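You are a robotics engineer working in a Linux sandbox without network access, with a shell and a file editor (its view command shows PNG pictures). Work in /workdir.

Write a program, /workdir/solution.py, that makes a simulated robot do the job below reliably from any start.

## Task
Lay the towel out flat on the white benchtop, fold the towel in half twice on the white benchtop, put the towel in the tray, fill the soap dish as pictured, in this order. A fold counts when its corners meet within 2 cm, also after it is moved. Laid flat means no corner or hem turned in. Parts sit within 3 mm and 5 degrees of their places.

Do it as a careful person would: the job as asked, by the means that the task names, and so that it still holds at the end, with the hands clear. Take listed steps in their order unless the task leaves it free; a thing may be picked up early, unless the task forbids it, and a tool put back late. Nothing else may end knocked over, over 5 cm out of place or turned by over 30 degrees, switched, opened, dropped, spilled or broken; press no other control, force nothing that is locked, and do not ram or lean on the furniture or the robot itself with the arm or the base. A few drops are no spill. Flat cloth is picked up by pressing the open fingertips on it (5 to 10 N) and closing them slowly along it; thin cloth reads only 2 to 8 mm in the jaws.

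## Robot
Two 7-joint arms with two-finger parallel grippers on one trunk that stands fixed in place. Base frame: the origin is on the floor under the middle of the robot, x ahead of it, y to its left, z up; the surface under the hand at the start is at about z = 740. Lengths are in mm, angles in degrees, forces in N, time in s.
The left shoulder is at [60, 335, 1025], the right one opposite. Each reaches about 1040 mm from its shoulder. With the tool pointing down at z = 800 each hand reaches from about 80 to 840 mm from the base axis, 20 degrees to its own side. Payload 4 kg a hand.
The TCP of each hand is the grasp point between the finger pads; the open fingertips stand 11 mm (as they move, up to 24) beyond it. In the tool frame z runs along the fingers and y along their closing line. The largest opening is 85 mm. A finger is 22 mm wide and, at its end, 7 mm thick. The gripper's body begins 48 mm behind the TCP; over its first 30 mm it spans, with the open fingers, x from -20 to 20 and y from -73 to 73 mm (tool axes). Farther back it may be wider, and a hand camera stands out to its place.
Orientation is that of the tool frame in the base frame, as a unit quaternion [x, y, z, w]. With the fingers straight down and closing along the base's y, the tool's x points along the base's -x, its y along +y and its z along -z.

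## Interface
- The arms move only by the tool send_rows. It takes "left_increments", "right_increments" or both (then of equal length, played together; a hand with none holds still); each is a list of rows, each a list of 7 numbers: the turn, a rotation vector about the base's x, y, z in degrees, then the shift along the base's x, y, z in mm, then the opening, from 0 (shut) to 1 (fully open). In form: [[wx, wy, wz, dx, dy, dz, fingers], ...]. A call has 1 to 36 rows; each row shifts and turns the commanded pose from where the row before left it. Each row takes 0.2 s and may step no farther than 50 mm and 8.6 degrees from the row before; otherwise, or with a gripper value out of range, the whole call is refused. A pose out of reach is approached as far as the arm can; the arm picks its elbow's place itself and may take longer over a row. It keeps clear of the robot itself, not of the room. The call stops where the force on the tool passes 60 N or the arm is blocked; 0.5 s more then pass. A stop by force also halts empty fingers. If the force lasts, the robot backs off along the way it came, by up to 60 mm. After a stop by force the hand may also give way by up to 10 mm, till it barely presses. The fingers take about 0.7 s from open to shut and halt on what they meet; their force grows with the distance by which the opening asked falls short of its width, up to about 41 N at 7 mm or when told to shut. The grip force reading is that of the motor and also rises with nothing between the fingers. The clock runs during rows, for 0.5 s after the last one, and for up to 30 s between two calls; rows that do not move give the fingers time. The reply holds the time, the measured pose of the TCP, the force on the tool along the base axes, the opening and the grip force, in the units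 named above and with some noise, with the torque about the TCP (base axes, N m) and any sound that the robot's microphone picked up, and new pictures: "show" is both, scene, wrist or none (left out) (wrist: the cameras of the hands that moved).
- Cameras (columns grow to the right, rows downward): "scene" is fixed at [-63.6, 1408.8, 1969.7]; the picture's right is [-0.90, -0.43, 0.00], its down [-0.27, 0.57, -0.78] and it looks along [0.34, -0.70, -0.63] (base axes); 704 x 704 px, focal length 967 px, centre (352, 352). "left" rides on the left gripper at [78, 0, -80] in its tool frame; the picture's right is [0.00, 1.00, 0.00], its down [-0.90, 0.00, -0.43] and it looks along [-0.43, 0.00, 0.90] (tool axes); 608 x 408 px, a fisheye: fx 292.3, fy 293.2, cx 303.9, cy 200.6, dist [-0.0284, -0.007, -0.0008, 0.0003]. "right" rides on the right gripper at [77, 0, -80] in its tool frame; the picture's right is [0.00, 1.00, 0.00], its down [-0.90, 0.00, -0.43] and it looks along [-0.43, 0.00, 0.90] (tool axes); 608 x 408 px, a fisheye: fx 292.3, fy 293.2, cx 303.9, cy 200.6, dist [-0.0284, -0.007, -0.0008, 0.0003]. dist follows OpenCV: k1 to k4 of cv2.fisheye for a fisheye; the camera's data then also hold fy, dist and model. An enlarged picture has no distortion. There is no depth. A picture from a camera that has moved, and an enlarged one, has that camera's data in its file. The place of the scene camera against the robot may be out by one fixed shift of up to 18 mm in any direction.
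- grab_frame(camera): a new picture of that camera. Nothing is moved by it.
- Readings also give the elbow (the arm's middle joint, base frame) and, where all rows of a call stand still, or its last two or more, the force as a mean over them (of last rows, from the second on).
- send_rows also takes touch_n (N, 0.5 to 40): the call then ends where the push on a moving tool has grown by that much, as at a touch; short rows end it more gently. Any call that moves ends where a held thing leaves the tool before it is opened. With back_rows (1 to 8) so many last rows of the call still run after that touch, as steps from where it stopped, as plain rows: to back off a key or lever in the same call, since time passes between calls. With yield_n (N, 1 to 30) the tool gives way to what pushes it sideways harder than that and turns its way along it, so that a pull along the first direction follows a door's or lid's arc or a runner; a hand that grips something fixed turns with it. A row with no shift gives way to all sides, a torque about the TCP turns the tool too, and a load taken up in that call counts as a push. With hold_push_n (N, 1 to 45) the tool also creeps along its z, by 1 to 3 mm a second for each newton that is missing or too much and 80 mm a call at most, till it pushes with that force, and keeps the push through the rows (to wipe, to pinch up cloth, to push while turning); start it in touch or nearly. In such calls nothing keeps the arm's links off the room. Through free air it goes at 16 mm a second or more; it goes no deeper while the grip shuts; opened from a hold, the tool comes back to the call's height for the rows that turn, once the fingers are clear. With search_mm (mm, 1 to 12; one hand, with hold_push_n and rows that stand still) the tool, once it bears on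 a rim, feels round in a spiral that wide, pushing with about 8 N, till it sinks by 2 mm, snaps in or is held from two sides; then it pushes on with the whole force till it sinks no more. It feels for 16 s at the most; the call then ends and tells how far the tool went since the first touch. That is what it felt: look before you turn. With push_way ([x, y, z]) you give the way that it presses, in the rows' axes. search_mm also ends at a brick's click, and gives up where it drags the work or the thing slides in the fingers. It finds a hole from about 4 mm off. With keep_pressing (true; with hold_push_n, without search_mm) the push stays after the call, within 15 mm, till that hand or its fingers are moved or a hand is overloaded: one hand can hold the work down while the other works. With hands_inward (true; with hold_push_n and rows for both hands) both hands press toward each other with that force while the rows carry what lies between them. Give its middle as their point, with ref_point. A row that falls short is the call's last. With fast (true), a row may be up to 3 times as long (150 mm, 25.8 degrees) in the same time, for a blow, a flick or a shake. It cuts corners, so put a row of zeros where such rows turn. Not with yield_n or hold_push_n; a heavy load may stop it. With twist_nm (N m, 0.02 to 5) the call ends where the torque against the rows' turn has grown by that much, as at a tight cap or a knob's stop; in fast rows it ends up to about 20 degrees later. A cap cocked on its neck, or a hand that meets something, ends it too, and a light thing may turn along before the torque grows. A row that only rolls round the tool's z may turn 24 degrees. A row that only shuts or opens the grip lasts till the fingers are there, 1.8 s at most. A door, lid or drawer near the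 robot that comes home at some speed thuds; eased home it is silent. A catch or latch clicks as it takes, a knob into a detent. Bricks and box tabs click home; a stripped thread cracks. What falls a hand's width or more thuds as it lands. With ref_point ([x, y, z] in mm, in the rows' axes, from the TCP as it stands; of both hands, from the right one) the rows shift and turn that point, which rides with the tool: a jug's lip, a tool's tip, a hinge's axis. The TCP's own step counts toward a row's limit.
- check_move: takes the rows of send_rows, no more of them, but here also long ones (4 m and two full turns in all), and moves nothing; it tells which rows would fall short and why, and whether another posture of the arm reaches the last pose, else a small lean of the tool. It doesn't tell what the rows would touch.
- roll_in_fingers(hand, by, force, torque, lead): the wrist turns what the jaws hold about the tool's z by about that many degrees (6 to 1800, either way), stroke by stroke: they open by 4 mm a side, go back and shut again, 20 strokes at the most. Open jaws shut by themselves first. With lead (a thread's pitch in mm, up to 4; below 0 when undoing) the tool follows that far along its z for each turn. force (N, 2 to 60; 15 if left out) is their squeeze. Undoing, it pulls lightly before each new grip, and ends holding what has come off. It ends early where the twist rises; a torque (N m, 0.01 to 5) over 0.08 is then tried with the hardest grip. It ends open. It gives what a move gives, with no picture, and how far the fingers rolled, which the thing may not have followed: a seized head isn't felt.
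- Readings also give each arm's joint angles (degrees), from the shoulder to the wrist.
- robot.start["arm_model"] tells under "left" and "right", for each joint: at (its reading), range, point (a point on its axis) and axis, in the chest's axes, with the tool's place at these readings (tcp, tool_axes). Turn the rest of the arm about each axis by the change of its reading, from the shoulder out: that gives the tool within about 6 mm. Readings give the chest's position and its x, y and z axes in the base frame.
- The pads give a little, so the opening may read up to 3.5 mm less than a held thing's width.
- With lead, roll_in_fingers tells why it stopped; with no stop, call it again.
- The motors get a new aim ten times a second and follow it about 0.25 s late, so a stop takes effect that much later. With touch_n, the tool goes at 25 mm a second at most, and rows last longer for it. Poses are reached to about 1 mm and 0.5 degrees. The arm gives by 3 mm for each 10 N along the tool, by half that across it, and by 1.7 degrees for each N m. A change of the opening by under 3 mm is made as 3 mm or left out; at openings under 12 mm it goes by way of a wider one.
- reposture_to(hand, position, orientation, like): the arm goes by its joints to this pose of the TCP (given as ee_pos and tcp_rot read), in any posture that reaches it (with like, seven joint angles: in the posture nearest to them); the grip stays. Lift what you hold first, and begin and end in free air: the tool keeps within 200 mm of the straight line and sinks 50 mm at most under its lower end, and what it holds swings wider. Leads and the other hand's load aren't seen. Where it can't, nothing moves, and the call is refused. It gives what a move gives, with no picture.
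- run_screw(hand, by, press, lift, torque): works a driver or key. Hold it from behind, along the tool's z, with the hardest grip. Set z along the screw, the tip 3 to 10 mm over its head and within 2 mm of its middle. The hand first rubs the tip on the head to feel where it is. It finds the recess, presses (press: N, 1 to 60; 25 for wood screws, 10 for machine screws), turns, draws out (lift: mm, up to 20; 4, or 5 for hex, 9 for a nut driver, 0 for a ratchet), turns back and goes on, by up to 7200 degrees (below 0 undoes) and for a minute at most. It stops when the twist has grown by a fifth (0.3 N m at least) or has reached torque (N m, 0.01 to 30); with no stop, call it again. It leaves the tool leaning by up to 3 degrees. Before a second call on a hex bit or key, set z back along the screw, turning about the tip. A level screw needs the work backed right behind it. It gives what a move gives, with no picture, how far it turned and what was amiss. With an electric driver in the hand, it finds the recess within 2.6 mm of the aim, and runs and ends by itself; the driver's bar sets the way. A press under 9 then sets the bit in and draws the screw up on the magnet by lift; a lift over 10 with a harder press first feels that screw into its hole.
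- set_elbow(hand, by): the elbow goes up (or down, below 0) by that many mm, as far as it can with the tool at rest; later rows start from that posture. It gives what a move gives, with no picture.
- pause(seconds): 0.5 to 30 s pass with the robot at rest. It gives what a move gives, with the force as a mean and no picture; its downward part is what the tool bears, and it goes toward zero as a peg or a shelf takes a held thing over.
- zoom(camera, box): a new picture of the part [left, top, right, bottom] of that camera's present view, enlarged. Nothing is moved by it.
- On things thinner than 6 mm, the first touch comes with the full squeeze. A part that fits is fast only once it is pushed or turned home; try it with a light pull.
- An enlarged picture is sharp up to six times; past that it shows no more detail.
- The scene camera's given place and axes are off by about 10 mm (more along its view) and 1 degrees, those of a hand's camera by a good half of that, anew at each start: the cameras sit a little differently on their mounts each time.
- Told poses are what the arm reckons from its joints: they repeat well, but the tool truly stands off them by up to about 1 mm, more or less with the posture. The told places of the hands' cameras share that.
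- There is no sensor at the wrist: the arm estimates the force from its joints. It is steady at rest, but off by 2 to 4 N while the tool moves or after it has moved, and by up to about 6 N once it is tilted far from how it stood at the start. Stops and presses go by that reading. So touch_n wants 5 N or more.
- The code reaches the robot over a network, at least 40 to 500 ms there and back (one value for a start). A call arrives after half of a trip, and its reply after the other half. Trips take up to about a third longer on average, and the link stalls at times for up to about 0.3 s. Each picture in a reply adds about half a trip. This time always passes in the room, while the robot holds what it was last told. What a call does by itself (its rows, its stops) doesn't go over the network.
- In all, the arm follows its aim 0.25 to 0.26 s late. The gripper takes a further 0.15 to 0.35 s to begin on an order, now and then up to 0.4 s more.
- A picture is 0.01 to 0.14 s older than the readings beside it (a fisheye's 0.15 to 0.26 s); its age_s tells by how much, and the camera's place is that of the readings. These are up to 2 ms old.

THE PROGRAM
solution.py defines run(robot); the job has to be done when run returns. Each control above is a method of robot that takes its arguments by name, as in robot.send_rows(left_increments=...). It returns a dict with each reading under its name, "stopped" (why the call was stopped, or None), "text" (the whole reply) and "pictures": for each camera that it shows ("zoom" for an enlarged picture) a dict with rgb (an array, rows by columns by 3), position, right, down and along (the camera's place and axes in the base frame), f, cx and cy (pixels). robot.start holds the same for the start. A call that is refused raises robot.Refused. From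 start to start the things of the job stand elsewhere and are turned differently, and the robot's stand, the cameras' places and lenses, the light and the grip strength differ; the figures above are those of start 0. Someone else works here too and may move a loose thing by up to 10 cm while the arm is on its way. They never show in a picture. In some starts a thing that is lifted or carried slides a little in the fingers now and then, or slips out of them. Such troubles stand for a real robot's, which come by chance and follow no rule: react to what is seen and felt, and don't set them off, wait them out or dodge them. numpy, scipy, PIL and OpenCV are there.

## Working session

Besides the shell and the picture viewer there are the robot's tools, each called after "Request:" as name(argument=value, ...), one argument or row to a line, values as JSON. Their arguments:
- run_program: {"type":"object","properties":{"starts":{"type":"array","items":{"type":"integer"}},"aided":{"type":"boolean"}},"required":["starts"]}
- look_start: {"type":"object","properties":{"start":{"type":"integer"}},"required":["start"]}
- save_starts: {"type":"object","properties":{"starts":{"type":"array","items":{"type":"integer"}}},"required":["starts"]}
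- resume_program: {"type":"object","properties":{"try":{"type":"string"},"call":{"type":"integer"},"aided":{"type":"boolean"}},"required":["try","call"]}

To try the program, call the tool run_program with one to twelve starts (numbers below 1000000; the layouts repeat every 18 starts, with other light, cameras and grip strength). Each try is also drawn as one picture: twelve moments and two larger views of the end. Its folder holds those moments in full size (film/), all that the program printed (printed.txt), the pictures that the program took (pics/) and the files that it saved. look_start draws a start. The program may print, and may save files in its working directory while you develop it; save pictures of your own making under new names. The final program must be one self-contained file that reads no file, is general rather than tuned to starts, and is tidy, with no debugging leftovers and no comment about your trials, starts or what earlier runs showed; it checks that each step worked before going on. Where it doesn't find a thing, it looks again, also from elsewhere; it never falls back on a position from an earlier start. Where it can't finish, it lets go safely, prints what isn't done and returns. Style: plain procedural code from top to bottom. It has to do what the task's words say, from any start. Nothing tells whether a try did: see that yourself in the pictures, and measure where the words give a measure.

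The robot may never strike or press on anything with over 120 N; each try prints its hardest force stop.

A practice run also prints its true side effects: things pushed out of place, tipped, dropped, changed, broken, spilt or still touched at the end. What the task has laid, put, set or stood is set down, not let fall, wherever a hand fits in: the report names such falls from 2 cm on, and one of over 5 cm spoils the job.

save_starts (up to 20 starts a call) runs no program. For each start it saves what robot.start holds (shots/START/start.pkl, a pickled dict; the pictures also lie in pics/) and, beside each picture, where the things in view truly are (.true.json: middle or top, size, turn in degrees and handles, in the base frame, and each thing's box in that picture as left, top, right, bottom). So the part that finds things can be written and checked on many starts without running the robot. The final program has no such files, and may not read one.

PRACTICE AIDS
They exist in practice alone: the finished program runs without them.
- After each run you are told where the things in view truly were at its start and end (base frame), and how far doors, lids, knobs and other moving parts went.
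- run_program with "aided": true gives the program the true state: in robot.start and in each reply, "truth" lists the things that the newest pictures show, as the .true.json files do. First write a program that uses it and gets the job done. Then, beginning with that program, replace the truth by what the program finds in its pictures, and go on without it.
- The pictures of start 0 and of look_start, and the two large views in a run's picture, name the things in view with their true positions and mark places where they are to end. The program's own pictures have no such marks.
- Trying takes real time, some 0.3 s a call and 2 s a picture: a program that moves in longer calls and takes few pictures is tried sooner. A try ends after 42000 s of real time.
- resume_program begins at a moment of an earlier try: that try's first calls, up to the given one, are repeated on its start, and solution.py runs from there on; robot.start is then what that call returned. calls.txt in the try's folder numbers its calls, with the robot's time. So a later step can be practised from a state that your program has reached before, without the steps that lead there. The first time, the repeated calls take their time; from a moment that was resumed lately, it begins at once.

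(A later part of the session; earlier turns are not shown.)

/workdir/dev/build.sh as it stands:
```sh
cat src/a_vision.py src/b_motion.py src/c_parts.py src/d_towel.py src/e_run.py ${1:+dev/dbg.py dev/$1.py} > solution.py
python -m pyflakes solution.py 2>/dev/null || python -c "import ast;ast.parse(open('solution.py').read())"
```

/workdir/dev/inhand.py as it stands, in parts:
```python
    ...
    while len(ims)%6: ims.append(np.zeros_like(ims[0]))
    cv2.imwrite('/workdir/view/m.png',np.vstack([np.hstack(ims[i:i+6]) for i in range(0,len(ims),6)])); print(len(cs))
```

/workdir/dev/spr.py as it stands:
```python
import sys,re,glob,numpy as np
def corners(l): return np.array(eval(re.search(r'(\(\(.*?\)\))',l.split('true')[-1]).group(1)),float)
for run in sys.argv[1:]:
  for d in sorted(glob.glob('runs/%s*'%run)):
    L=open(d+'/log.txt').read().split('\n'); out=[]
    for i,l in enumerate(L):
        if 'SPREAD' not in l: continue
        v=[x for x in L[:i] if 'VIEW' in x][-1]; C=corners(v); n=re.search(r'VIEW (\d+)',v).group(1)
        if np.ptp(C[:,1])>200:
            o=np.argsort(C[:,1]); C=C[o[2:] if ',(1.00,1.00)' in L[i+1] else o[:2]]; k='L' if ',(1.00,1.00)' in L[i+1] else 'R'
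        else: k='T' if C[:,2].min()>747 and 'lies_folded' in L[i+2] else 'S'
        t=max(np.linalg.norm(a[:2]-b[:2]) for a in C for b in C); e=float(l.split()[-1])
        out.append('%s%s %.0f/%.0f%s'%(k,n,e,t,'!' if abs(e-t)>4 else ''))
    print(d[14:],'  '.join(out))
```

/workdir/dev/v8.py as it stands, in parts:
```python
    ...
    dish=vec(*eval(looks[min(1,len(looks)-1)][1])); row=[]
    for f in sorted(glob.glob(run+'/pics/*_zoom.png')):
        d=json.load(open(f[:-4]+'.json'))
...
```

```bash
cd /workdir; sh dev/build.sh x1; sed -n '266,273p' runs/050_start23/calls.txt | cut -c1-200
```

```text
266 608.0 s send_rows
267 611.1 s send_rows
268 613.1 s send_rows
269 617.5 s send_rows
270 619.3 s send_rows
271 620.5 s send_rows
272 624.5 s send_rows
273 627.3 s send_rows
```

```bash
cd /workdir; awk '$2>700 && $2<716' runs/050_start23/calls.txt | cut -c1-200
```

```text
301 700.1 s send_rows
302 704.1 s send_rows
303 706.9 s send_rows
304 707.0 s grab_frame
305 707.2 s zoom
306 711.8 s send_rows
307 713.0 s send_rows
```

Request:
resume_program(
  try="050_start23",
  call=303,
  aided=true,
)

```text
start 23: the program ran to its end; ended at 997 s after 193 calls; force stops 0; side effects: none; picture: runs/051_start23/film.png
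truly, at the start (base frame, mm): towel middle [444.0, 3.0, 761.0], its own corners [[529.0, 51.0, 743.0], [480.0, -93.0, 743.0], [486.0, -85.0, 765.0], [405.0, 118.0, 743.0]], 28% lying open; white benchtop top [600.0, -40.0, 740.0], turned -90.0 degrees; wash tray top [413.0, 274.0, 746.0], turned -105.0 degrees; soap dish middle [549.0, -282.0, 765.0], turned 89.0 degrees; drain grid middle [359.0, -417.0, 746.0], turned 43.0 degrees; loofah pad middle [379.0, -517.0, 745.0], turned 179.0 degrees; round soap middle [430.0, -201.0, 748.0], turned -87.0 degrees; dish lid middle [588.0, -427.0, 754.0], turned 133.0 degrees; tray middle [413.0, 274.0, 754.0], turned -105.0 degrees; peel carton middle [450.0, -710.0, 749.0], turned -100.0 degrees; rosewater carton middle [540.0, -715.0, 749.0], turned -86.0 degrees; turmeric carton middle [350.0, -715.0, 749.0], turned -82.0 degrees; soap leaflet middle [785.0, -239.0, 873.0], turned -83.0 degrees
truly, at the end (base frame, mm): towel middle [413.0, 278.0, 758.0], its own corners [[527.0, 314.0, 760.0], [526.0, 318.0, 754.0], [520.0, 320.0, 749.0], [513.0, 322.0, 774.0]], 26% lying open; white benchtop top [600.0, -40.0, 740.0], turned -90.0 degrees; wash tray top [413.0, 274.0, 746.0], turned -105.0 degrees; soap dish middle [467.0, -490.0, 765.0], turned 89.0 degrees; drain grid middle [468.0, -491.0, 751.0], turned 41.0 degrees; loofah pad middle [467.0, -489.0, 762.0], turned 178.0 degrees; round soap middle [467.0, -490.0, 775.0], turned -85.0 degrees; dish lid middle [467.0, -491.0, 799.0], turned 133.0 degrees; turmeric carton middle [350.0, -715.0, 749.0], turned -82.0 degrees; peel carton middle [450.0, -710.0, 749.0], turned -100.0 degrees; cooler shelf middle [495.0, 755.0, 756.0], turned -90.0 degrees;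 shelf rest middle [495.0, 755.0, 746.0], turned -90.0 degrees; rosewater carton middle [540.0, -715.0, 749.0], turned -86.0 degrees; funnel middle [450.0, 835.0, 755.0], turned -90.0 degrees; gift box left front ear middle [340.0, -844.0, 741.0], turned to -0.0 degrees (shut 90.0, open 0.0)
truly, parts that move: gift box left side turns from 90 (shut) to 0 (open) degrees: -0 at the start, -0 to -0 on the way, -0 at the end; gift box left back ear turns from 90 (shut) to 0 (open) degrees: 0 at the start, 0 to 0 on the way, 0 at the end; gift box left front ear turns from 90 (shut) to 0 (open) degrees: -0 at the start, -0 to -0 on the way, -0 at the end; gift box left lid wing turns from 90 (shut) to 0 (open) degrees: 0 at the start, 0 to 0 on the way, 0 at the end; gift box inner wall turns from 90 (shut) to 0 (open) degrees: 0 at the start, 0 to 0 on the way, 0 at the end
```

```bash
cd /workdir; ls runs | tail -3; python dev/story.py 051 | cut -c1-900; python dev/stage.py 051 | cut -c1-200; python dev/spr.py 051; grep -n "pinch\|!!" runs/051_start23/log.txt | cut -c1-260
```

```text
050_start34
050_start35
051_start23
051_start23 v0(0.97) 
   F1 v1[161x403 f0.90 1,-8,z16 6,3,z13] slide v2[157x402 f0.92 0,-8,z16 5,3,z12] v3(0.50) v4(0.50) F2 v5[156x209 f0.95 MAX12 -2,6,z32 0,-6,z15 6,2,z8] v6(0.26) slide v7[159x206 f0.93 MAX14 -3,8,z32 -1,-6,z14 5,3,z8] v8(0.26) TRAY v9[158x209 f0.94 MAX14 -3,8,z32 -1,-6,z14 5,3,z8] v10(0.26) i i i i
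051_start23 hems near 397 far 384 F1 (x,-y) T1-B1 (  1,  8) T0-B0 (  6, -3)
     F2 from T1-B1(  0,  8) T0-B0(  5, -3) -> B0,T1,B1 - T0 ( -6,  2) ( -6,  8) ( -8, -4) spread 12
         before tray ( -5,  3) ( -6,  9) ( -8, -5) spread 14  in tray (  0, -6) ( -4,  2) (  0,-14) spread 16 est 16.5
23 L3 8/8  R4 9/6  S6 15/12  S8 14/14  T10 16/16
9: 754.2 #24 pinch ({left:((265,50.2),90.1,31,(11.5,0.02)) right:((257,-313),270,31,(11.5,0.02))},20,None) -> None L(275,48.9,2.03) w4.4 F(-1,0,13) R(269,-313,6.8) w6.4 F(0,3,12)
24: 811.7 #50 pinch ({left:((345,80.0),180,44,(0.05,-18.0)) right:((448,78.7),180,51,(0.06,-21.5))},20,{left:(-8.0,-0.02) right:(18.0,7.0)}) -> None L(347,62.9,5.4) w8.8 F(2,1,11) R(449,59.6,6.2) w8.5 F(0,2,14)
```

```bash
cd /workdir; sh dev/build.sh; grep -n "truth\|open(\|pickle" solution.py; python -c "import ast;ast.parse(open('solution.py').read())"; cp solution.py dev/clean_052.py; wc -l solution.py
```

```text
1536 solution.py
```

Request:
run_program(
  starts=[36,37,38,39,40,41,42,43,44,45,46,47],
)

```text
start 36: the program ran to its end; ended at 705 s after 293 calls; force stops 0; side effects: none; picture: runs/052_start36/film.png
truly, at the start (base frame, mm): towel middle [573.0, 41.0, 762.0], its own corners [[672.0, 36.0, 743.0], [551.0, -56.0, 743.0], [566.0, -57.0, 761.0], [598.0, 165.0, 743.0]], 28% lying open; white benchtop top [750.0, 60.0, 740.0], turned -90.0 degrees; wash tray top [683.0, 357.0, 746.0], turned -68.0 degrees; soap dish middle [700.0, -226.0, 765.0], turned -168.0 degrees; drain grid middle [556.0, -166.0, 746.0], turned -150.0 degrees; loofah pad middle [593.0, -311.0, 745.0], turned -32.0 degrees; round soap middle [602.0, -409.0, 748.0], turned -165.0 degrees; dish lid middle [429.0, -406.0, 754.0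], turned 177.0 degrees; tray middle [683.0, 357.0, 754.0], turned -68.0 degrees; turmeric carton middle [500.0, -615.0, 749.0], turned -82.0 degrees
truly, at the end (base frame, mm): towel middle [681.0, 361.0, 759.0], its own corners [[761.0, 449.0, 755.0], [760.0, 446.0, 760.0], [751.0, 447.0, 766.0], [755.0, 459.0, 751.0]], 27% lying open; white benchtop top [750.0, 60.0, 740.0], turned -90.0 degrees; wash tray top [683.0, 357.0, 746.0], turned -68.0 degrees; soap dish middle [702.0, -226.0, 765.0], turned -168.0 degrees; drain grid middle [702.0, -225.0, 751.0], turned -150.0 degrees; loofah pad middle [703.0, -224.0, 762.0], turned -33.0 degrees; round soap middle [702.0, -225.0, 775.0], turned -165.0 degrees; dish lid middle [702.0, -226.0, 799.0], turned 177.0 degrees; turmeric carton middle [500.0, -615.0, 749.0], turned -82.0 degrees; gift box left front ear middle [490.0, -745.0, 741.0], turned to -0.0 degrees (shut 90.0, open 0.0); peel carton middle [600.0, -610.0, 749.0], turned -100.0 degrees
truly, parts that move: gift box left front ear turns from 90 (shut) to 0 (open) degrees: -0 at the start, -0 to -0 on the way, -0 at the end; gift box left side turns from 90 (shut) to 0 (open) degrees: -0 at the start, -0 to -0 on the way, -0 at the end; gift box left back ear turns from 90 (shut) to 0 (open) degrees: 0 at the start, 0 to 0 on the way, 0 at the end; gift box front wall turns from 90 (shut) to 0 (open) degrees: -0 at the start, -0 to -0 on the way, -0 at the end; gift box wall top turns from 90 (shut) to 0 (open) degrees: -0 at the start, -0 to -0 on the way, -0 at the end; gift box left lid wing turns from 90 (shut) to 0 (open) degrees: 0 at the start, 0 to 0 on the way, 0 at the end; gift box inner wall turns from 90 (shut) to 0 (open) degrees: 0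 at the start, 0 to 0 on the way, 0 at the end

start 37: the program ran to its end; ended at 541 s after 286 calls; force stops 0; side effects: none; picture: runs/052_start37/film.png
truly, at the start (base frame, mm): towel middle [638.0, -118.0, 762.0], its own corners [[730.0, -81.0, 743.0], [652.0, -208.0, 743.0], [657.0, -240.0, 783.0], [617.0, 3.0, 743.0]], 29% lying open; white benchtop top [800.0, -90.0, 740.0], turned -90.0 degrees; wash tray top [644.0, 235.0, 746.0], turned -102.0 degrees; soap dish middle [564.0, -445.0, 765.0], turned 85.0 degrees; drain grid middle [585.0, -558.0, 746.0], turned 167.0 degrees; loofah pad middle [475.0, -479.0, 745.0], turned 103.0 degrees; round soap middle [538.0, -302.0, 748.0], turned -24.0 degrees; dish lid middle [702.0, -426.0, 754.0], turned -110.0 degrees; turmeric carton middle [550.0, -765.0, 749.0], turned -82.0 degrees; peel carton middle [650.0, -760.0, 749.0], turned -100.0 degrees; tray middle [644.0, 235.0, 754.0], turned -102.0 degrees
truly, at the end (base frame, mm): towel middle [644.0, 233.0, 758.0], its own corners [[734.0, 298.0, 774.0], [741.0, 295.0, 749.0], [749.0, 286.0, 754.0], [748.0, 293.0, 758.0]], 26% lying open; white benchtop top [800.0, -90.0, 740.0], turned -90.0 degrees; wash tray top [644.0, 235.0, 746.0], turned -102.0 degrees; soap dish middle [577.0, -401.0, 765.0], turned 85.0 degrees; drain grid middle [577.0, -401.0, 751.0], turned 164.0 degrees; loofah pad middle [578.0, -400.0, 762.0], turned 101.0 degrees; round soap middle [577.0, -401.0, 775.0], turned -28.0 degrees; dish lid middle [578.0, -400.0, 799.0], turned -110.0 degrees; turmeric carton middle [550.0, -765.0, 749.0], turned -82.0 degrees
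truly, parts that move: gift box left back ear turns from 90 (shut) to 0 (open) degrees: 0 at the start, 0 to 0 on the way, 0 at the end; gift box left side turns from 90 (shut) to 0 (open) degrees: -0 at the start, -0 to -0 on the way, -0 at the end; gift box left front ear turns from 90 (shut) to 0 (open) degrees: -0 at the start, -0 to -0 on the way, -0 at the end; gift box left lid wing turns from 90 (shut) to 0 (open) degrees: 0 at the start, 0 to 0 on the way, 0 at the end; gift box inner wall turns from 90 (shut) to 0 (open) degrees: 0 at the start, 0 to 0 on the way, 0 at the end; gift box wall top turns from 90 (shut) to 0 (open) degrees: -0 at the start, -0 to -0 on the way, -0 at the end

start 38: the program ran to its end; ended at 556 s after 305 calls; force stops 0; side effects: none; picture: runs/052_start38/film.png
truly, at the start (base frame, mm): towel middle [572.0, -5.0, 761.0], its own corners [[667.0, 21.0, 743.0], [579.0, -103.0, 743.0], [599.0, -100.0, 763.0], [563.0, 114.0, 743.0]], 28% lying open; white benchtop top [700.0, -40.0, 740.0], turned -90.0 degrees; wash tray top [537.0, 276.0, 746.0], turned -67.0 degrees; soap dish middle [557.0, -475.0, 765.0], turned -8.0 degrees; drain grid middle [571.0, -345.0, 746.0], turned -15.0 degrees; loofah pad middle [707.0, -421.0, 745.0], turned 107.0 degrees; round soap middle [469.0, -370.0, 748.0], turned -76.0 degrees; dish lid middle [672.0, -212.0, 754.0], turned -82.0 degrees; tray middle [537.0, 276.0, 754.0], turned -67.0 degrees; peel carton middle [550.0, -710.0, 749.0], turned -100.0 degrees; turmeric carton middle [450.0, -715.0, 749.0], turned -82.0 degrees
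truly, at the end (base frame, mm): towel middle [534.0, 280.0, 758.0], its own corners [[597.0, 373.0, 775.0], [598.0, 378.0, 749.0], [599.0, 376.0, 757.0], [607.0, 374.0, 761.0]], 26% lying open; white benchtop top [700.0, -40.0, 740.0], turned -90.0 degrees; wash tray top [537.0, 276.0, 746.0], turned -67.0 degrees; soap dish middle [559.0, -476.0, 765.0], turned -8.0 degrees; drain grid middle [559.0, -476.0, 751.0], turned -17.0 degrees; loofah pad middle [560.0, -475.0, 762.0], turned 106.0 degrees; round soap middle [560.0, -477.0, 775.0], turned -77.0 degrees; dish lid middle [559.0, -476.0, 799.0], turned -82.0 degrees; turmeric carton middle [450.0, -715.0, 749.0], turned -82.0 degrees; peel carton middle [550.0, -710.0, 749.0], turned -100.0 degrees
truly, parts that move: gift box left front ear turns from 90 (shut) to 0 (open) degrees: -0 at the start, -0 to -0 on the way, -0 at the end; gift box left back ear turns from 90 (shut) to 0 (open) degrees: 0 at the start, 0 to 0 on the way, 0 at the end; gift box left lid wing turns from 90 (shut) to 0 (open) degrees: 0 at the start, 0 to 0 on the way, 0 at the end; gift box left side turns from 90 (shut) to 0 (open) degrees: -0 at the start, -0 to -0 on the way, -0 at the end; gift box front wall turns from 90 (shut) to 0 (open) degrees: -0 at the start, -0 to -0 on the way, -0 at the end; gift box inner wall turns from 90 (shut) to 0 (open) degrees: 0 at the start, 0 to 0 on the way, 0 at the end; gift box wall top turns from 90 (shut) to 0 (open) degrees: -0 at the start, -0 to -0 on the way, -0 at the end

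start 39: the program ran to its end; ended at 540 s after 300 calls; force stops 0; side effects: none; picture: runs/052_start39/film.png
truly, at the start (base frame, mm): towel middle [570.0, 2.0, 762.0], its own corners [[670.0, 7.0, 743.0], [555.0, -94.0, 743.0], [570.0, -96.0, 765.0], [581.0, 116.0, 776.0]], 27% lying open; white benchtop top [750.0, -40.0, 740.0], turned -90.0 degrees; wash tray top [676.0, 229.0, 746.0], turned -82.0 degrees; soap dish middle [560.0, -292.0, 765.0], turned -167.0 degrees; drain grid middle [466.0, -234.0, 746.0], turned 11.0 degrees; loofah pad middle [623.0, -460.0, 745.0], turned -80.0 degrees; round soap middle [726.0, -305.0, 748.0], turned 103.0 degrees; dish lid middle [454.0, -419.0, 754.0], turned -148.0 degrees; tray middle [676.0, 229.0, 754.0], turned -82.0 degrees
truly, at the end (base frame, mm): towel middle [679.0, 229.0, 758.0], its own corners [[756.0, 316.0, 765.0], [752.0, 317.0, 750.0], [765.0, 310.0, 754.0], [759.0, 317.0, 759.0]], 26% lying open; white benchtop top [750.0, -40.0, 740.0], turned -90.0 degrees; wash tray top [676.0, 229.0, 746.0], turned -82.0 degrees; soap dish middle [562.0, -290.0, 765.0], turned -167.0 degrees; drain grid middle [561.0, -289.0, 751.0], turned 11.0 degrees; loofah pad middle [561.0, -291.0, 762.0], turned -79.0 degrees; round soap middle [561.0, -289.0, 775.0], turned 101.0 degrees; dish lid middle [563.0, -290.0, 799.0], turned -147.0 degrees; turmeric carton middle [500.0, -715.0, 749.0], turned -82.0 degrees
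truly, parts that move: gift box left back ear turns from 90 (shut) to 0 (open) degrees: 0 at the start, 0 to 0 on the way, 0 at the end; gift box left lid wing turns from 90 (shut) to 0 (open) degrees: 0 at the start, 0 to 0 on the way, 0 at the end; gift box front wall turns from 90 (shut) to 0 (open) degrees: -0 at the start, -0 to -0 on the way, -0 at the end; gift box wall top turns from 90 (shut) to 0 (open) degrees: -0 at the start, -0 to -0 on the way, -0 at the end; gift box inner wall turns from 90 (shut) to 0 (open) degrees: 0 at the start, 0 to 0 on the way, 0 at the end; gift box lid turns from 90 (shut) to 0 (open) degrees: 0 at the start, 0 to 0 on the way, 0 at the end; gift box left front ear turns from 90 (shut) to 0 (open) degrees: -0 at the start, -0 to -0 on the way, -0 at the end; gift box left side turns from 90 (shut) to 0 (open) degrees: -0 at the start, -0 to -0 on the way, -0 at the end

start 40: the program ran to its end; ended at 2388 s after 902 calls; force stops 0; side effects: none; picture: runs/052_start40/film.png
truly, at the start (base frame, mm): towel middle [469.0, 37.0, 762.0], its own corners [[564.0, 60.0, 743.0], [471.0, -60.0, 743.0], [497.0, -56.0, 761.0], [462.0, 155.0, 743.0]], 27% lying open; white benchtop top [650.0, 10.0, 740.0], turned -90.0 degrees; wash tray top [570.0, 315.0, 746.0], turned -97.0 degrees; soap dish middle [462.0, -431.0, 765.0], turned -179.0 degrees; drain grid middle [423.0, -299.0, 746.0], turned -110.0 degrees; loofah pad middle [412.0, -194.0, 745.0], turned -118.0 degrees; round soap middle [337.0, -400.0, 748.0], turned -180.0 degrees; dish lid middle [516.0, -206.0, 754.0], turned -80.0 degrees; peel carton middle [500.0, -660.0, 749.0], turned -100.0 degrees; soap leaflet middle [764.0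, -229.0, 873.0], turned -107.0 degrees; turmeric carton middle [400.0, -665.0, 749.0], turned -82.0 degrees; tray middle [570.0, 315.0, 754.0], turned -97.0 degrees; rosewater carton middle [590.0, -665.0, 749.0], turned -86.0 degrees
truly, at the end (base frame, mm): towel middle [571.0, 321.0, 758.0], its own corners [[669.0, 376.0, 750.0], [665.0, 377.0, 772.0], [678.0, 374.0, 761.0], [677.0, 376.0, 756.0]], 26% lying open; white benchtop top [650.0, 10.0, 740.0], turned -90.0 degrees; wash tray top [570.0, 315.0, 746.0], turned -97.0 degrees; soap dish middle [464.0, -431.0, 765.0], turned -178.0 degrees; drain grid middle [464.0, -431.0, 751.0], turned -110.0 degrees; loofah pad middle [463.0, -430.0, 762.0], turned -123.0 degrees; round soap middle [464.0, -431.0, 775.0], turned -180.0 degrees; dish lid middle [464.0, -431.0, 799.0], turned -79.0 degrees; turmeric carton middle [400.0, -665.0, 749.0], turned -82.0 degrees; peel carton middle [500.0, -660.0, 749.0], turned -100.0 degrees; gift box left front ear middle [390.0, -795.0, 741.0], turned to -0.0 degrees (shut 90.0, open 0.0); rosewater carton middle [590.0, -665.0, 749.0], turned -86.0 degrees; gift box left side middle [490.0, -794.0, 741.0], turned to -0.0 degrees (shut 90.0, open 0.0)
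truly, parts that move: gift box left front ear turns from 90 (shut) to 0 (open) degrees: -0 at the start, -0 to -0 on the way, -0 at the end; gift box left side turns from 90 (shut) to 0 (open) degrees: -0 at the start, -0 to -0 on the way, -0 at the end; gift box left lid wing turns from 90 (shut) to 0 (open) degrees: 0 at the start, 0 to 0 on the way, 0 at the end; gift box wall top turns from 90 (shut) to 0 (open) degrees: -0 at the start, -0 to -0 on the way, -0 at the end; gift box front wall turns from 90 (shut) to 0 (open) degrees: -0 at the start, -0 to -0 on the way, -0 at the end; gift box inner wall turns from 90 (shut) to 0 (open) degrees: 0 at the start, 0 to 0 on the way, 0 at the end; gift box left back ear turns from 90 (shut) to 0 (open) degrees: 0 at the start, 0 to 0 on the way, 0 at the end

start 41: the program ran to its end; ended at 505 s after 270 calls; force stops 0; side effects: none; picture: runs/052_start41/film.png
truly, at the start (base frame, mm): towel middle [444.0, 3.0, 761.0], its own corners [[529.0, 51.0, 743.0], [480.0, -93.0, 743.0], [486.0, -85.0, 765.0], [405.0, 118.0, 743.0]], 28% lying open; white benchtop top [600.0, -40.0, 740.0], turned -90.0 degrees; wash tray top [413.0, 274.0, 746.0], turned -105.0 degrees; soap dish middle [549.0, -282.0, 765.0], turned 89.0 degrees; drain grid middle [359.0, -417.0, 746.0], turned 43.0 degrees; loofah pad middle [379.0, -518.0, 745.0], turned 179.0 degrees; round soap middle [430.0, -201.0, 748.0], turned -87.0 degrees; dish lid middle [588.0, -427.0, 754.0], turned 133.0 degrees; peel carton middle [450.0, -710.0, 749.0], turned -100.0 degrees; rosewater carton middle [540.0, -715.0, 749.0], turned -86.0 degrees; turmeric carton middle [350.0, -715.0, 749.0], turned -82.0 degrees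; soap leaflet middle [785.0, -239.0, 873.0], turned -83.0 degrees; tray middle [413.0, 274.0, 754.0], turned -105.0 degrees
truly, at the end (base frame, mm): towel middle [414.0, 280.0, 759.0], its own corners [[514.0, 318.0, 777.0], [527.0, 325.0, 749.0], [526.0, 325.0, 755.0], [522.0, 321.0, 760.0]], 26% lying open; white benchtop top [600.0, -40.0, 740.0], turned -90.0 degrees; wash tray top [413.0, 274.0, 746.0], turned -105.0 degrees; soap dish middle [548.0, -282.0, 765.0], turned 89.0 degrees; drain grid middle [548.0, -282.0, 751.0], turned 45.0 degrees; loofah pad middle [549.0, -282.0, 762.0], turned 176.0 degrees; round soap middle [549.0, -281.0, 775.0], turned -87.0 degrees; dish lid middle [548.0, -282.0, 799.0], turned 133.0 degrees; turmeric carton middle [350.0, -715.0, 749.0], turned -82.0 degrees; peel carton middle [450.0, -710.0, 749.0], turned -100.0 degrees; cooler shelf middle [495.0, 755.0, 756.0], turned -90.0 degrees; shelf rest middle [495.0, 755.0, 746.0], turned -90.0 degrees; rosewater carton middle [540.0, -715.0, 749.0], turned -86.0 degrees; funnel middle [450.0, 835.0, 755.0], turned -90.0 degrees; gift box left front ear middle [340.0, -845.0, 741.0], turned to -0.0 degrees (shut 90.0, open 0.0)
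truly, parts that move: gift box left side turns from 90 (shut) to 0 (open) degrees: -0 at the start, -0 to -0 on the way, -0 at the end; gift box left back ear turns from 90 (shut) to 0 (open) degrees: 0 at the start, 0 to 0 on the way, 0 at the end; gift box left front ear turns from 90 (shut) to 0 (open) degrees: -0 at the start, -0 to -0 on the way, -0 at the end; gift box left lid wing turns from 90 (shut) to 0 (open) degrees: 0 at the start, 0 to 0 on the way, 0 at the end

start 42: the program ran to its end; ended at 834 s after 351 calls; force stops 0; side effects: none; picture: runs/052_start42/film.png
truly, at the start (base frame, mm): towel middle [628.0, 61.0, 761.0], its own corners [[719.0, 104.0, 743.0], [655.0, -36.0, 743.0], [632.0, -87.0, 785.0], [596.0, 184.0, 743.0]], 32% lying open; white benchtop top [750.0, 10.0, 740.0], turned -90.0 degrees; wash tray top [618.0, 335.0, 746.0], turned -121.0 degrees; soap dish middle [649.0, -324.0, 765.0], turned 170.0 degrees; drain grid middle [617.0, -443.0, 746.0], turned 100.0 degrees; loofah pad middle [568.0, -223.0, 745.0], turned 173.0 degrees; round soap middle [499.0, -304.0, 748.0], turned 53.0 degrees; dish lid middle [769.0, -369.0, 754.0], turned 18.0 degrees; tray middle [618.0, 335.0, 754.0], turned -121.0 degrees
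truly, at the end (base frame, mm): towel middle [622.0, 339.0, 763.0], its own corners [[734.0, 326.0, 750.0], [733.0, 318.0, 749.0], [704.0, 293.0, 758.0], [736.0, 330.0, 771.0]], 24% lying open; white benchtop top [750.0, 10.0, 740.0], turned -90.0 degrees; wash tray top [618.0, 335.0, 746.0], turned -121.0 degrees; soap dish middle [659.0, -309.0, 765.0], turned 170.0 degrees; drain grid middle [660.0, -310.0, 751.0], turned 101.0 degrees; loofah pad middle [660.0, -310.0, 762.0], turned 170.0 degrees; round soap middle [661.0, -311.0, 775.0], turned 53.0 degrees; dish lid middle [660.0, -309.0, 799.0], turned 18.0 degrees; turmeric carton middle [500.0, -665.0, 749.0], turned -82.0 degrees; gift box left front ear middle [490.0, -795.0, 741.0], turned to -0.0 degrees (shut 90.0, open 0.0); peel carton middle [600.0, -660.0, 749.0], turned -100.0 degrees
truly, parts that move: gift box left front ear turns from 90 (shut) to 0 (open) degrees: -0 at the start, -0 to -0 on the way, -0 at the end; gift box left side turns from 90 (shut) to 0 (open) degrees: -0 at the start, -0 to -0 on the way, -0 at the end; gift box left back ear turns from 90 (shut) to 0 (open) degrees: 0 at the start, 0 to 0 on the way, 0 at the end; gift box inner wall turns from 90 (shut) to 0 (open) degrees: 0 at the start, 0 to 0 on the way, 0 at the end; gift box wall top turns from 90 (shut) to 0 (open) degrees: -0 at the start, -0 to -0 on the way, -0 at the end; gift box left lid wing turns from 90 (shut) to 0 (open) degrees: 0 at the start, 0 to 0 on the way, 0 at the end; gift box front wall turns from 90 (shut) to 0 (open) degrees: -0 at the start, -0 to -0 on the way, -0 at the end

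start 43: the program ran to its end; ended at 581 s after 321 calls; force stops 0; side effects: none; picture: runs/052_start43/film.png
truly, at the start (base frame, mm): towel middle [538.0, 117.0, 762.0], its own corners [[626.0, 158.0, 743.0], [564.0, 17.0, 743.0], [577.0, 29.0, 763.0], [507.0, 236.0, 743.0]], 28% lying open; white benchtop top [750.0, 60.0, 740.0], turned -90.0 degrees; wash tray top [700.0, 394.0, 746.0], turned -80.0 degrees; soap dish middle [433.0, -331.0, 765.0], turned -60.0 degrees; drain grid middle [525.0, -172.0, 746.0], turned 33.0 degrees; loofah pad middle [432.0, -90.0, 745.0], turned -179.0 degrees; round soap middle [586.0, -292.0, 748.0], turned -96.0 degrees; dish lid middle [808.0, -345.0, 754.0], turned 30.0 degrees; tray middle [700.0, 394.0, 754.0], turned -80.0 degrees; soap leaflet middle [873.0, -28.0, 873.0], turned -82.0 degrees; turmeric carton middle [500.0, -615.0, 749.0], turned -82.0 degrees
truly, at the end (base frame, mm): towel middle [703.0, 396.0, 759.0], its own corners [[778.0, 480.0, 774.0], [783.0, 483.0, 749.0], [788.0, 480.0, 754.0], [783.0, 481.0, 760.0]], 26% lying open; white benchtop top [750.0, 60.0, 740.0], turned -90.0 degrees; wash tray top [700.0, 394.0, 746.0], turned -80.0 degrees; soap dish middle [435.0, -329.0, 765.0], turned -61.0 degrees; drain grid middle [436.0, -329.0, 751.0], turned 33.0 degrees; loofah pad middle [438.0, -329.0, 762.0], turned -176.0 degrees; round soap middle [435.0, -327.0, 775.0], turned -101.0 degrees; dish lid middle [436.0, -329.0, 799.0], turned 33.0 degrees; turmeric carton middle [500.0, -615.0, 749.0], turned -82.0 degrees; gift box left front ear middle [490.0, -745.0, 741.0], turned to -0.0 degrees (shut 90.0, open 0.0); peel carton middle [600.0, -610.0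, 749.0], turned -100.0 degrees
truly, parts that move: gift box left front ear turns from 90 (shut) to 0 (open) degrees: -0 at the start, -0 to -0 on the way, -0 at the end; gift box left side turns from 90 (shut) to 0 (open) degrees: -0 at the start, -0 to -0 on the way, -0 at the end; gift box left back ear turns from 90 (shut) to 0 (open) degrees: 0 at the start, 0 to 0 on the way, 0 at the end; gift box left lid wing turns from 90 (shut) to 0 (open) degrees: 0 at the start, 0 to 0 on the way, 0 at the end; gift box back wall turns from 90 (shut) to 0 (open) degrees: -0 at the start, -0 to -0 on the way, -0 at the end; gift box inner wall turns from 90 (shut) to 0 (open) degrees: 0 at the start, 0 to 0 on the way, 0 at the end; gift box front wall turns from 90 (shut) to 0 (open) degrees: -0 at the start, -0 to -0 on the way, -0 at the end; gift box wall top turns from 90 (shut) to 0 (open) degrees: -0 at the start, -0 to -0 on the way, -0 at the end

start 44: the program ran to its end; ended at 530 s after 305 calls; force stops 0; side effects: none; picture: runs/052_start44/film.png
truly, at the start (base frame, mm): towel middle [627.0, 94.0, 761.0], its own corners [[710.0, 154.0, 743.0], [662.0, 17.0, 743.0], [657.0, -52.0, 781.0], [583.0, 203.0, 743.0]], 32% lying open; white benchtop top [750.0, 60.0, 740.0], turned -90.0 degrees; wash tray top [628.0, 330.0, 746.0], turned -97.0 degrees; soap dish middle [550.0, -206.0, 765.0], turned -164.0 degrees; drain grid middle [468.0, -414.0, 746.0], turned 75.0 degrees; loofah pad middle [721.0, -208.0, 745.0], turned 13.0 degrees; round soap middle [518.0, -314.0, 748.0], turned 60.0 degrees; dish lid middle [656.0, -347.0, 754.0], turned -44.0 degrees; tray middle [628.0, 330.0, 754.0], turned -97.0 degrees
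truly, at the end (base frame, mm): towel middle [629.0, 331.0, 759.0], its own corners [[730.0, 383.0, 755.0], [730.0, 388.0, 760.0], [732.0, 386.0, 765.0], [731.0, 391.0, 749.0]], 26% lying open; white benchtop top [750.0, 60.0, 740.0], turned -90.0 degrees; wash tray top [628.0, 330.0, 746.0], turned -97.0 degrees; soap dish middle [551.0, -205.0, 765.0], turned -165.0 degrees; drain grid middle [551.0, -205.0, 751.0], turned 73.0 degrees; loofah pad middle [551.0, -205.0, 762.0], turned 11.0 degrees; round soap middle [552.0, -205.0, 775.0], turned 57.0 degrees; dish lid middle [551.0, -206.0, 799.0], turned -44.0 degrees; turmeric carton middle [500.0, -615.0, 749.0], turned -82.0 degrees; gift box left front ear middle [490.0, -744.0, 741.0], turned to -0.0 degrees (shut 90.0, open 0.0); peel carton middle [600.0, -610.0, 749.0], turned -100.0 degrees
truly, parts that move: gift box left front ear turns from 90 (shut) to 0 (open) degrees: -0 at the start, -0 to -0 on the way, -0 at the end; gift box left side turns from 90 (shut) to 0 (open) degrees: -0 at the start, -0 to -0 on the way, -0 at the end; gift box left back ear turns from 90 (shut) to 0 (open) degrees: 0 at the start, 0 to 0 on the way, 0 at the end; gift box left lid wing turns from 90 (shut) to 0 (open) degrees: 0 at the start, 0 to 0 on the way, 0 at the end; gift box front wall turns from 90 (shut) to 0 (open) degrees: -0 at the start, -0 to -0 on the way, -0 at the end; gift box wall top turns from 90 (shut) to 0 (open) degrees: -0 at the start, -0 to -0 on the way, -0 at the end

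start 45: the program ran to its end; ended at 2153 s after 823 calls; force stops 0; side effects: none; picture: runs/052_start45/film.png
truly, at the start (base frame, mm): towel middle [532.0, 141.0, 761.0], its own corners [[627.0, 171.0, 743.0], [537.0, 48.0, 743.0], [541.0, 39.0, 777.0], [523.0, 261.0, 743.0]], 28% lying open; white benchtop top [750.0, 110.0, 740.0], turned -90.0 degrees; wash tray top [634.0, 455.0, 746.0], turned -117.0 degrees; soap dish middle [430.0, -136.0, 765.0], turned 78.0 degrees; drain grid middle [479.0, -2.0, 746.0], turned 132.0 degrees; loofah pad middle [734.0, -177.0, 745.0], turned -62.0 degrees; round soap middle [481.0, -236.0, 748.0], turned 29.0 degrees; dish lid middle [599.0, -231.0, 754.0], turned 110.0 degrees; turmeric carton middle [500.0, -565.0, 749.0], turned -82.0 degrees; peel carton middle [600.0, -560.0, 749.0], turned -100.0 degrees
truly, at the end (base frame, mm): towel middle [634.0, 463.0, 758.0], its own corners [[744.0, 482.0, 776.0], [743.0, 488.0, 749.0], [750.0, 482.0, 753.0], [754.0, 476.0, 758.0]], 26% lying open; white benchtop top [750.0, 110.0, 740.0], turned -90.0 degrees; wash tray top [634.0, 455.0, 746.0], turned -117.0 degrees; soap dish middle [431.0, -134.0, 765.0], turned 82.0 degrees; drain grid middle [431.0, -134.0, 751.0], turned 130.0 degrees; loofah pad middle [431.0, -134.0, 762.0], turned -58.0 degrees; round soap middle [431.0, -134.0, 775.0], turned 30.0 degrees; dish lid middle [431.0, -134.0, 799.0], turned 110.0 degrees; turmeric carton middle [500.0, -565.0, 749.0], turned -82.0 degrees; gift box left front ear middle [490.0, -695.0, 741.0], turned to -0.0 degrees (shut 90.0, open 0.0); gift box inner wall middle [437.0, -800.0, 741.0], turned to 0.0 degrees (shut 90.0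, open 0.0); gift box wall top middle [464.0, -800.0, 741.0], turned to -0.0 degrees (shut 90.0, open 0.0); peel carton middle [600.0, -560.0, 749.0], turned -100.0 degrees; gift box front wall middle [492.0, -800.0, 741.0], turned to -0.0 degrees (shut 90.0, open 0.0)
truly, parts that move: gift box left front ear turns from 90 (shut) to 0 (open) degrees: -0 at the start, -0 to -0 on the way, -0 at the end; gift box left side turns from 90 (shut) to 0 (open) degrees: -0 at the start, -0 to -0 on the way, -0 at the end; gift box left back ear turns from 90 (shut) to 0 (open) degrees: 0 at the start, 0 to 0 on the way, 0 at the end; gift box inner wall turns from 90 (shut) to 0 (open) degrees: 0 at the start, 0 to 0 on the way, 0 at the end; gift box wall top turns from 90 (shut) to 0 (open) degrees: -0 at the start, -0 to -0 on the way, -0 at the end; gift box left lid wing turns from 90 (shut) to 0 (open) degrees: 0 at the start, 0 to 0 on the way, 0 at the end; gift box front wall turns from 90 (shut) to 0 (open) degrees: -0 at the start, -0 to -0 on the way, -0 at the end

start 46: the program ran to its end; ended at 2475 s after 1068 calls; force stops 0; side effects: none; picture: runs/052_start46/film.png
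truly, at the start (base frame, mm): towel middle [585.0, 63.0, 761.0], its own corners [[670.0, 107.0, 743.0], [614.0, -34.0, 743.0], [626.0, -21.0, 761.0], [547.0, 180.0, 743.0]], 28% lying open; white benchtop top [700.0, 60.0, 740.0], turned -90.0 degrees; wash tray top [538.0, 322.0, 746.0], turned -91.0 degrees; soap dish middle [629.0, -161.0, 765.0], turned -116.0 degrees; drain grid middle [469.0, -232.0, 746.0], turned 113.0 degrees; loofah pad middle [572.0, -299.0, 745.0], turned 134.0 degrees; round soap middle [486.0, -338.0, 748.0], turned -64.0 degrees; dish lid middle [412.0, -87.0, 754.0], turned -180.0 degrees; tray middle [538.0, 322.0, 754.0], turned -91.0 degrees
truly, at the end (base frame, mm): towel middle [471.0, -28.0, 746.0], its own corners [[539.0, 174.0, 746.0], [540.0, -223.0, 744.0], [543.0, -222.0, 750.0], [542.0, 162.0, 758.0]], 51% lying open; white benchtop top [700.0, 60.0, 740.0], turned -90.0 degrees; wash tray top [538.0, 322.0, 746.0], turned -91.0 degrees; soap dish middle [628.0, -422.0, 765.0], turned -114.0 degrees; drain grid middle [388.0, -421.0, 746.0], turned 113.0 degrees; loofah pad middle [549.0, -358.0, 745.0], turned 134.0 degrees; round soap middle [485.0, -422.0, 748.0], turned -64.0 degrees; dish lid middle [445.0, -358.0, 754.0], turned -174.0 degrees; turmeric carton middle [450.0, -615.0, 749.0], turned -82.0 degrees; gift box left front ear middle [440.0, -745.0, 741.0], turned to -0.0 degrees (shut 90.0, open 0.0); peel carton middle [550.0, -610.0, 749.0], turned -100.0 degrees; gift box left side middle [540.0, -744.0, 741.0], turned to -0.0 degrees (shut 90.0, open 0.0); gift box inner wall middle [387.0, -850.0, 741.0], turned to 0.0 degrees (shut 90.0, open 0.0); gift box wall top middle [414.0, -850.0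, 741.0], turned to -0.0 degrees (shut 90.0, open 0.0)
truly, parts that move: gift box left front ear turns from 90 (shut) to 0 (open) degrees: -0 at the start, -0 to -0 on the way, -0 at the end; gift box left side turns from 90 (shut) to 0 (open) degrees: -0 at the start, -0 to -0 on the way, -0 at the end; gift box left lid wing turns from 90 (shut) to 0 (open) degrees: 0 at the start, 0 to 0 on the way, 0 at the end; gift box back wall turns from 90 (shut) to 0 (open) degrees: -0 at the start, -0 to -0 on the way, -0 at the end; gift box lid turns from 90 (shut) to 0 (open) degrees: 0 at the start, 0 to 0 on the way, 0 at the end; gift box front wall turns from 90 (shut) to 0 (open) degrees: -0 at the start, -0 to -0 on the way, -0 at the end; gift box inner wall turns from 90 (shut) to 0 (open) degrees: 0 at the start, 0 to 0 on the way, 0 at the end; gift box wall top turns from 90 (shut) to 0 (open) degrees: -0 at the start, -0 to -0 on the way, -0 at the end
Stopped: the towel is not folded and in the tray. Not in place: towel, grid, loofah, soap, lid.

start 47: the program ran to its end; ended at 1213 s after 584 calls; force stops 0; side effects: none; picture: runs/052_start47/film.png
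truly, at the start (base frame, mm): towel middle [555.0, 72.0, 761.0], its own corners [[643.0, 117.0, 743.0], [581.0, -25.0, 743.0], [592.0, -16.0, 764.0], [519.0, 190.0, 743.0]], 28% lying open; white benchtop top [700.0, 60.0, 740.0], turned -90.0 degrees; wash tray top [580.0, 362.0, 746.0], turned -74.0 degrees; soap dish middle [647.0, -149.0, 765.0], turned -49.0 degrees; drain grid middle [446.0, -382.0, 746.0], turned 83.0 degrees; loofah pad middle [646.0, -265.0, 745.0], turned -111.0 degrees; round soap middle [506.0, -307.0, 748.0], turned 96.0 degrees; dish lid middle [531.0, -204.0, 754.0], turned -37.0 degrees; tray middle [580.0, 362.0, 754.0], turned -74.0 degrees
truly, at the end (base frame, mm): towel middle [579.0, 368.0, 758.0], its own corners [[653.0, 459.0, 749.0], [644.0, 456.0, 770.0], [655.0, 459.0, 760.0], [654.0, 459.0, 755.0]], 26% lying open; white benchtop top [700.0, 60.0, 740.0], turned -90.0 degrees; wash tray top [580.0, 362.0, 746.0], turned -74.0 degrees; soap dish middle [653.0, -160.0, 765.0], turned -78.0 degrees; drain grid middle [652.0, -160.0, 751.0], turned 82.0 degrees; loofah pad middle [653.0, -159.0, 762.0], turned -108.0 degrees; round soap middle [653.0, -159.0, 775.0], turned 95.0 degrees; dish lid middle [654.0, -161.0, 799.0], turned -36.0 degrees; turmeric carton middle [450.0, -615.0, 749.0], turned -82.0 degrees; gift box left front ear middle [440.0, -745.0, 741.0], turned to -0.0 degrees (shut 90.0, open 0.0); peel carton middle [550.0, -610.0, 749.0], turned -100.0 degrees; gift box left side middle [540.0, -744.0, 741.0], turned to -0.0 degrees (shut 90.0, open 0.0); gift box inner wall middle [387.0, -850.0, 741.0], turned to 0.0 degrees (shut 90.0, open 0.0); gift box wall top middle [414.0, -850.0, 741.0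], turned to -0.0 degrees (shut 90.0, open 0.0)
truly, parts that move: gift box left front ear turns from 90 (shut) to 0 (open) degrees: -0 at the start, -0 to -0 on the way, -0 at the end; gift box left side turns from 90 (shut) to 0 (open) degrees: -0 at the start, -0 to -0 on the way, -0 at the end; gift box left lid wing turns from 90 (shut) to 0 (open) degrees: 0 at the start, 0 to 0 on the way, 0 at the end; gift box lid turns from 90 (shut) to 0 (open) degrees: 0 at the start, 0 to 0 on the way, 0 at the end; gift box inner wall turns from 90 (shut) to 0 (open) degrees: 0 at the start, 0 to 0 on the way, 0 at the end; gift box wall top turns from 90 (shut) to 0 (open) degrees: -0 at the start, -0 to -0 on the way, -0 at the end; gift box left back ear turns from 90 (shut) to 0 (open) degrees: 0 at the start, 0 to 0 on the way, 0 at the end; gift box front wall turns from 90 (shut) to 0 (open) degrees: -0 at the start, -0 to -0 on the way, -0 at the end
```

```bash
cd /workdir; ls runs/052_start42 runs/052_start42/pics | head -30; ls runs/052_start42/pics | wc -l; ls runs/052_start46/pics | wc -l; f=$(ls runs/052_start42/pics/*.json | sed -n 5p); cat $f; echo; head -20 runs/052_start42/calls.txt
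```

```text
runs/052_start42:
calls.txt
film
film.png
pics
printed.txt
solution.py

runs/052_start42/pics:
000_left.json
000_left.png
000_right.json
000_right.png
000_scene.json
000_scene.png
006_right.json
006_right.png
009_right.json
009_right.png
010_zoom.json
010_zoom.png
013_right.json
013_right.png
014_zoom.json
014_zoom.png
016_right.json
016_right.png
018_zoom.json
018_zoom.png
020_right.json
212
488
{"position": [574.1, -268.0, 1249.4], "right": [0.0036, -1.0, 0.0001], "down": [-0.9762, -0.0036, 0.2169], "along": [-0.2169, -0.0009, -0.9762], "f": 292.3, "cx": 303.9, "cy": 200.6, "fy": 293.2, "dist": [-0.0284, -0.007, -0.0008, 0.0003], "model": "fisheye", "age_s": 0.187}
1 6.4 s reposture_to
2 16.1 s reposture_to
3 18.5 s send_rows
4 19.0 s grab_frame
5 21.9 s send_rows
6 22.4 s grab_frame
7 23.1 s zoom
8 27.8 s send_rows
9 28.2 s grab_frame
10 28.8 s zoom
11 32.5 s send_rows
12 32.9 s grab_frame
13 33.4 s zoom
14 37.4 s send_rows
15 37.8 s grab_frame
16 38.4 s zoom
17 42.4 s send_rows
18 42.8 s grab_frame
19 43.4 s zoom
20 47.3 s send_rows
```

View /workdir/runs/052_start42/film.png

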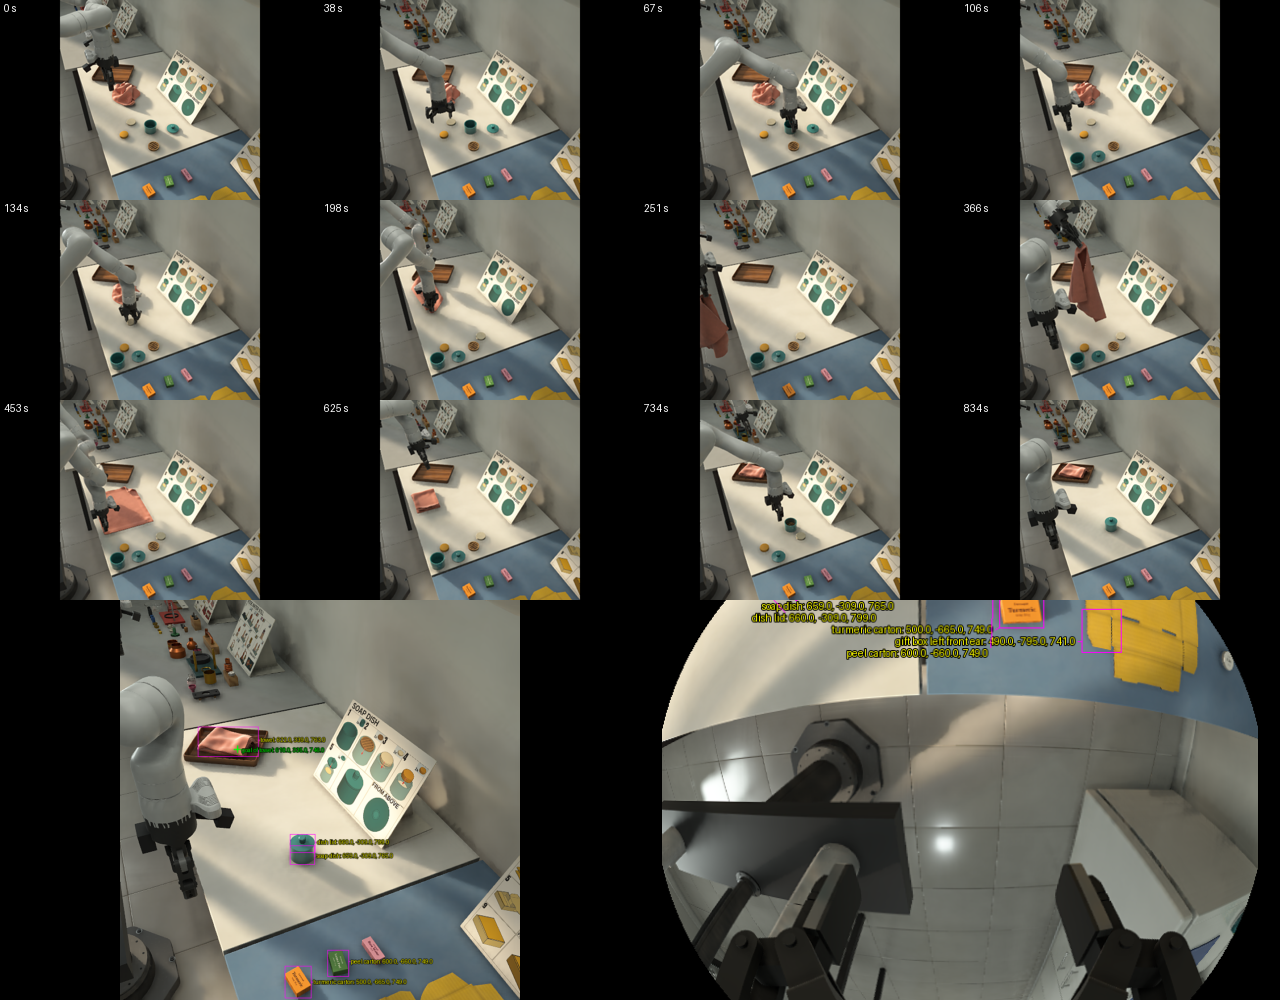

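```bash
cd /workdir; cat > dev/mont.py <<'EOF'
# python dev/mont.py RUNDIR t0 t1 cols size  : zoom pictures that hold the towel
import sys,glob,json,cv2,numpy as np
d,t0,t1,cols,size=sys.argv[1],float(sys.argv[2]),float(sys.argv[3]),int(sys.argv[4]),int(sys.argv[5])
T={int(l.split()[0]):float(l.split()[1]) for l in open(d+'/calls.txt')}
ims=[]
for f in sorted(glob.glob(d+'/pics/*_zoom.png')+glob.glob(d+'/pics/*_left.png'),key=lambda f:int(f.split('/')[-1].split('_')[0])):
    n=int(f.split('/')[-1].split('_')[0]); t=T.get(n,0)
    if not t0<=t<=t1: continue
    im=cv2.imread(f); a=im.astype(float)+10; m=(np.log(a[...,2]/a[...,1])>.25)&(np.log(a[...,1]/a[...,0])<.36*np.log(a[...,2]/a[...,1])+.1)
    if m.mean()<.02: continue
    im=cv2.resize(im,(size,size),interpolation=cv2.INTER_AREA); cv2.putText(im,'%d t%d'%(n,t),(4,18),0,.55,(255,0,0),2); ims.append(im)
while len(ims)%cols: ims.append(np.zeros_like(ims[0]))
cv2.imwrite('view/m.png',np.vstack([np.hstack(ims[i:i+cols]) for i in range(0,len(ims),cols)])); print(len(ims))
EOF
python dev/mont.py runs/052_start42 440 700 4 400
```

```text
12
```

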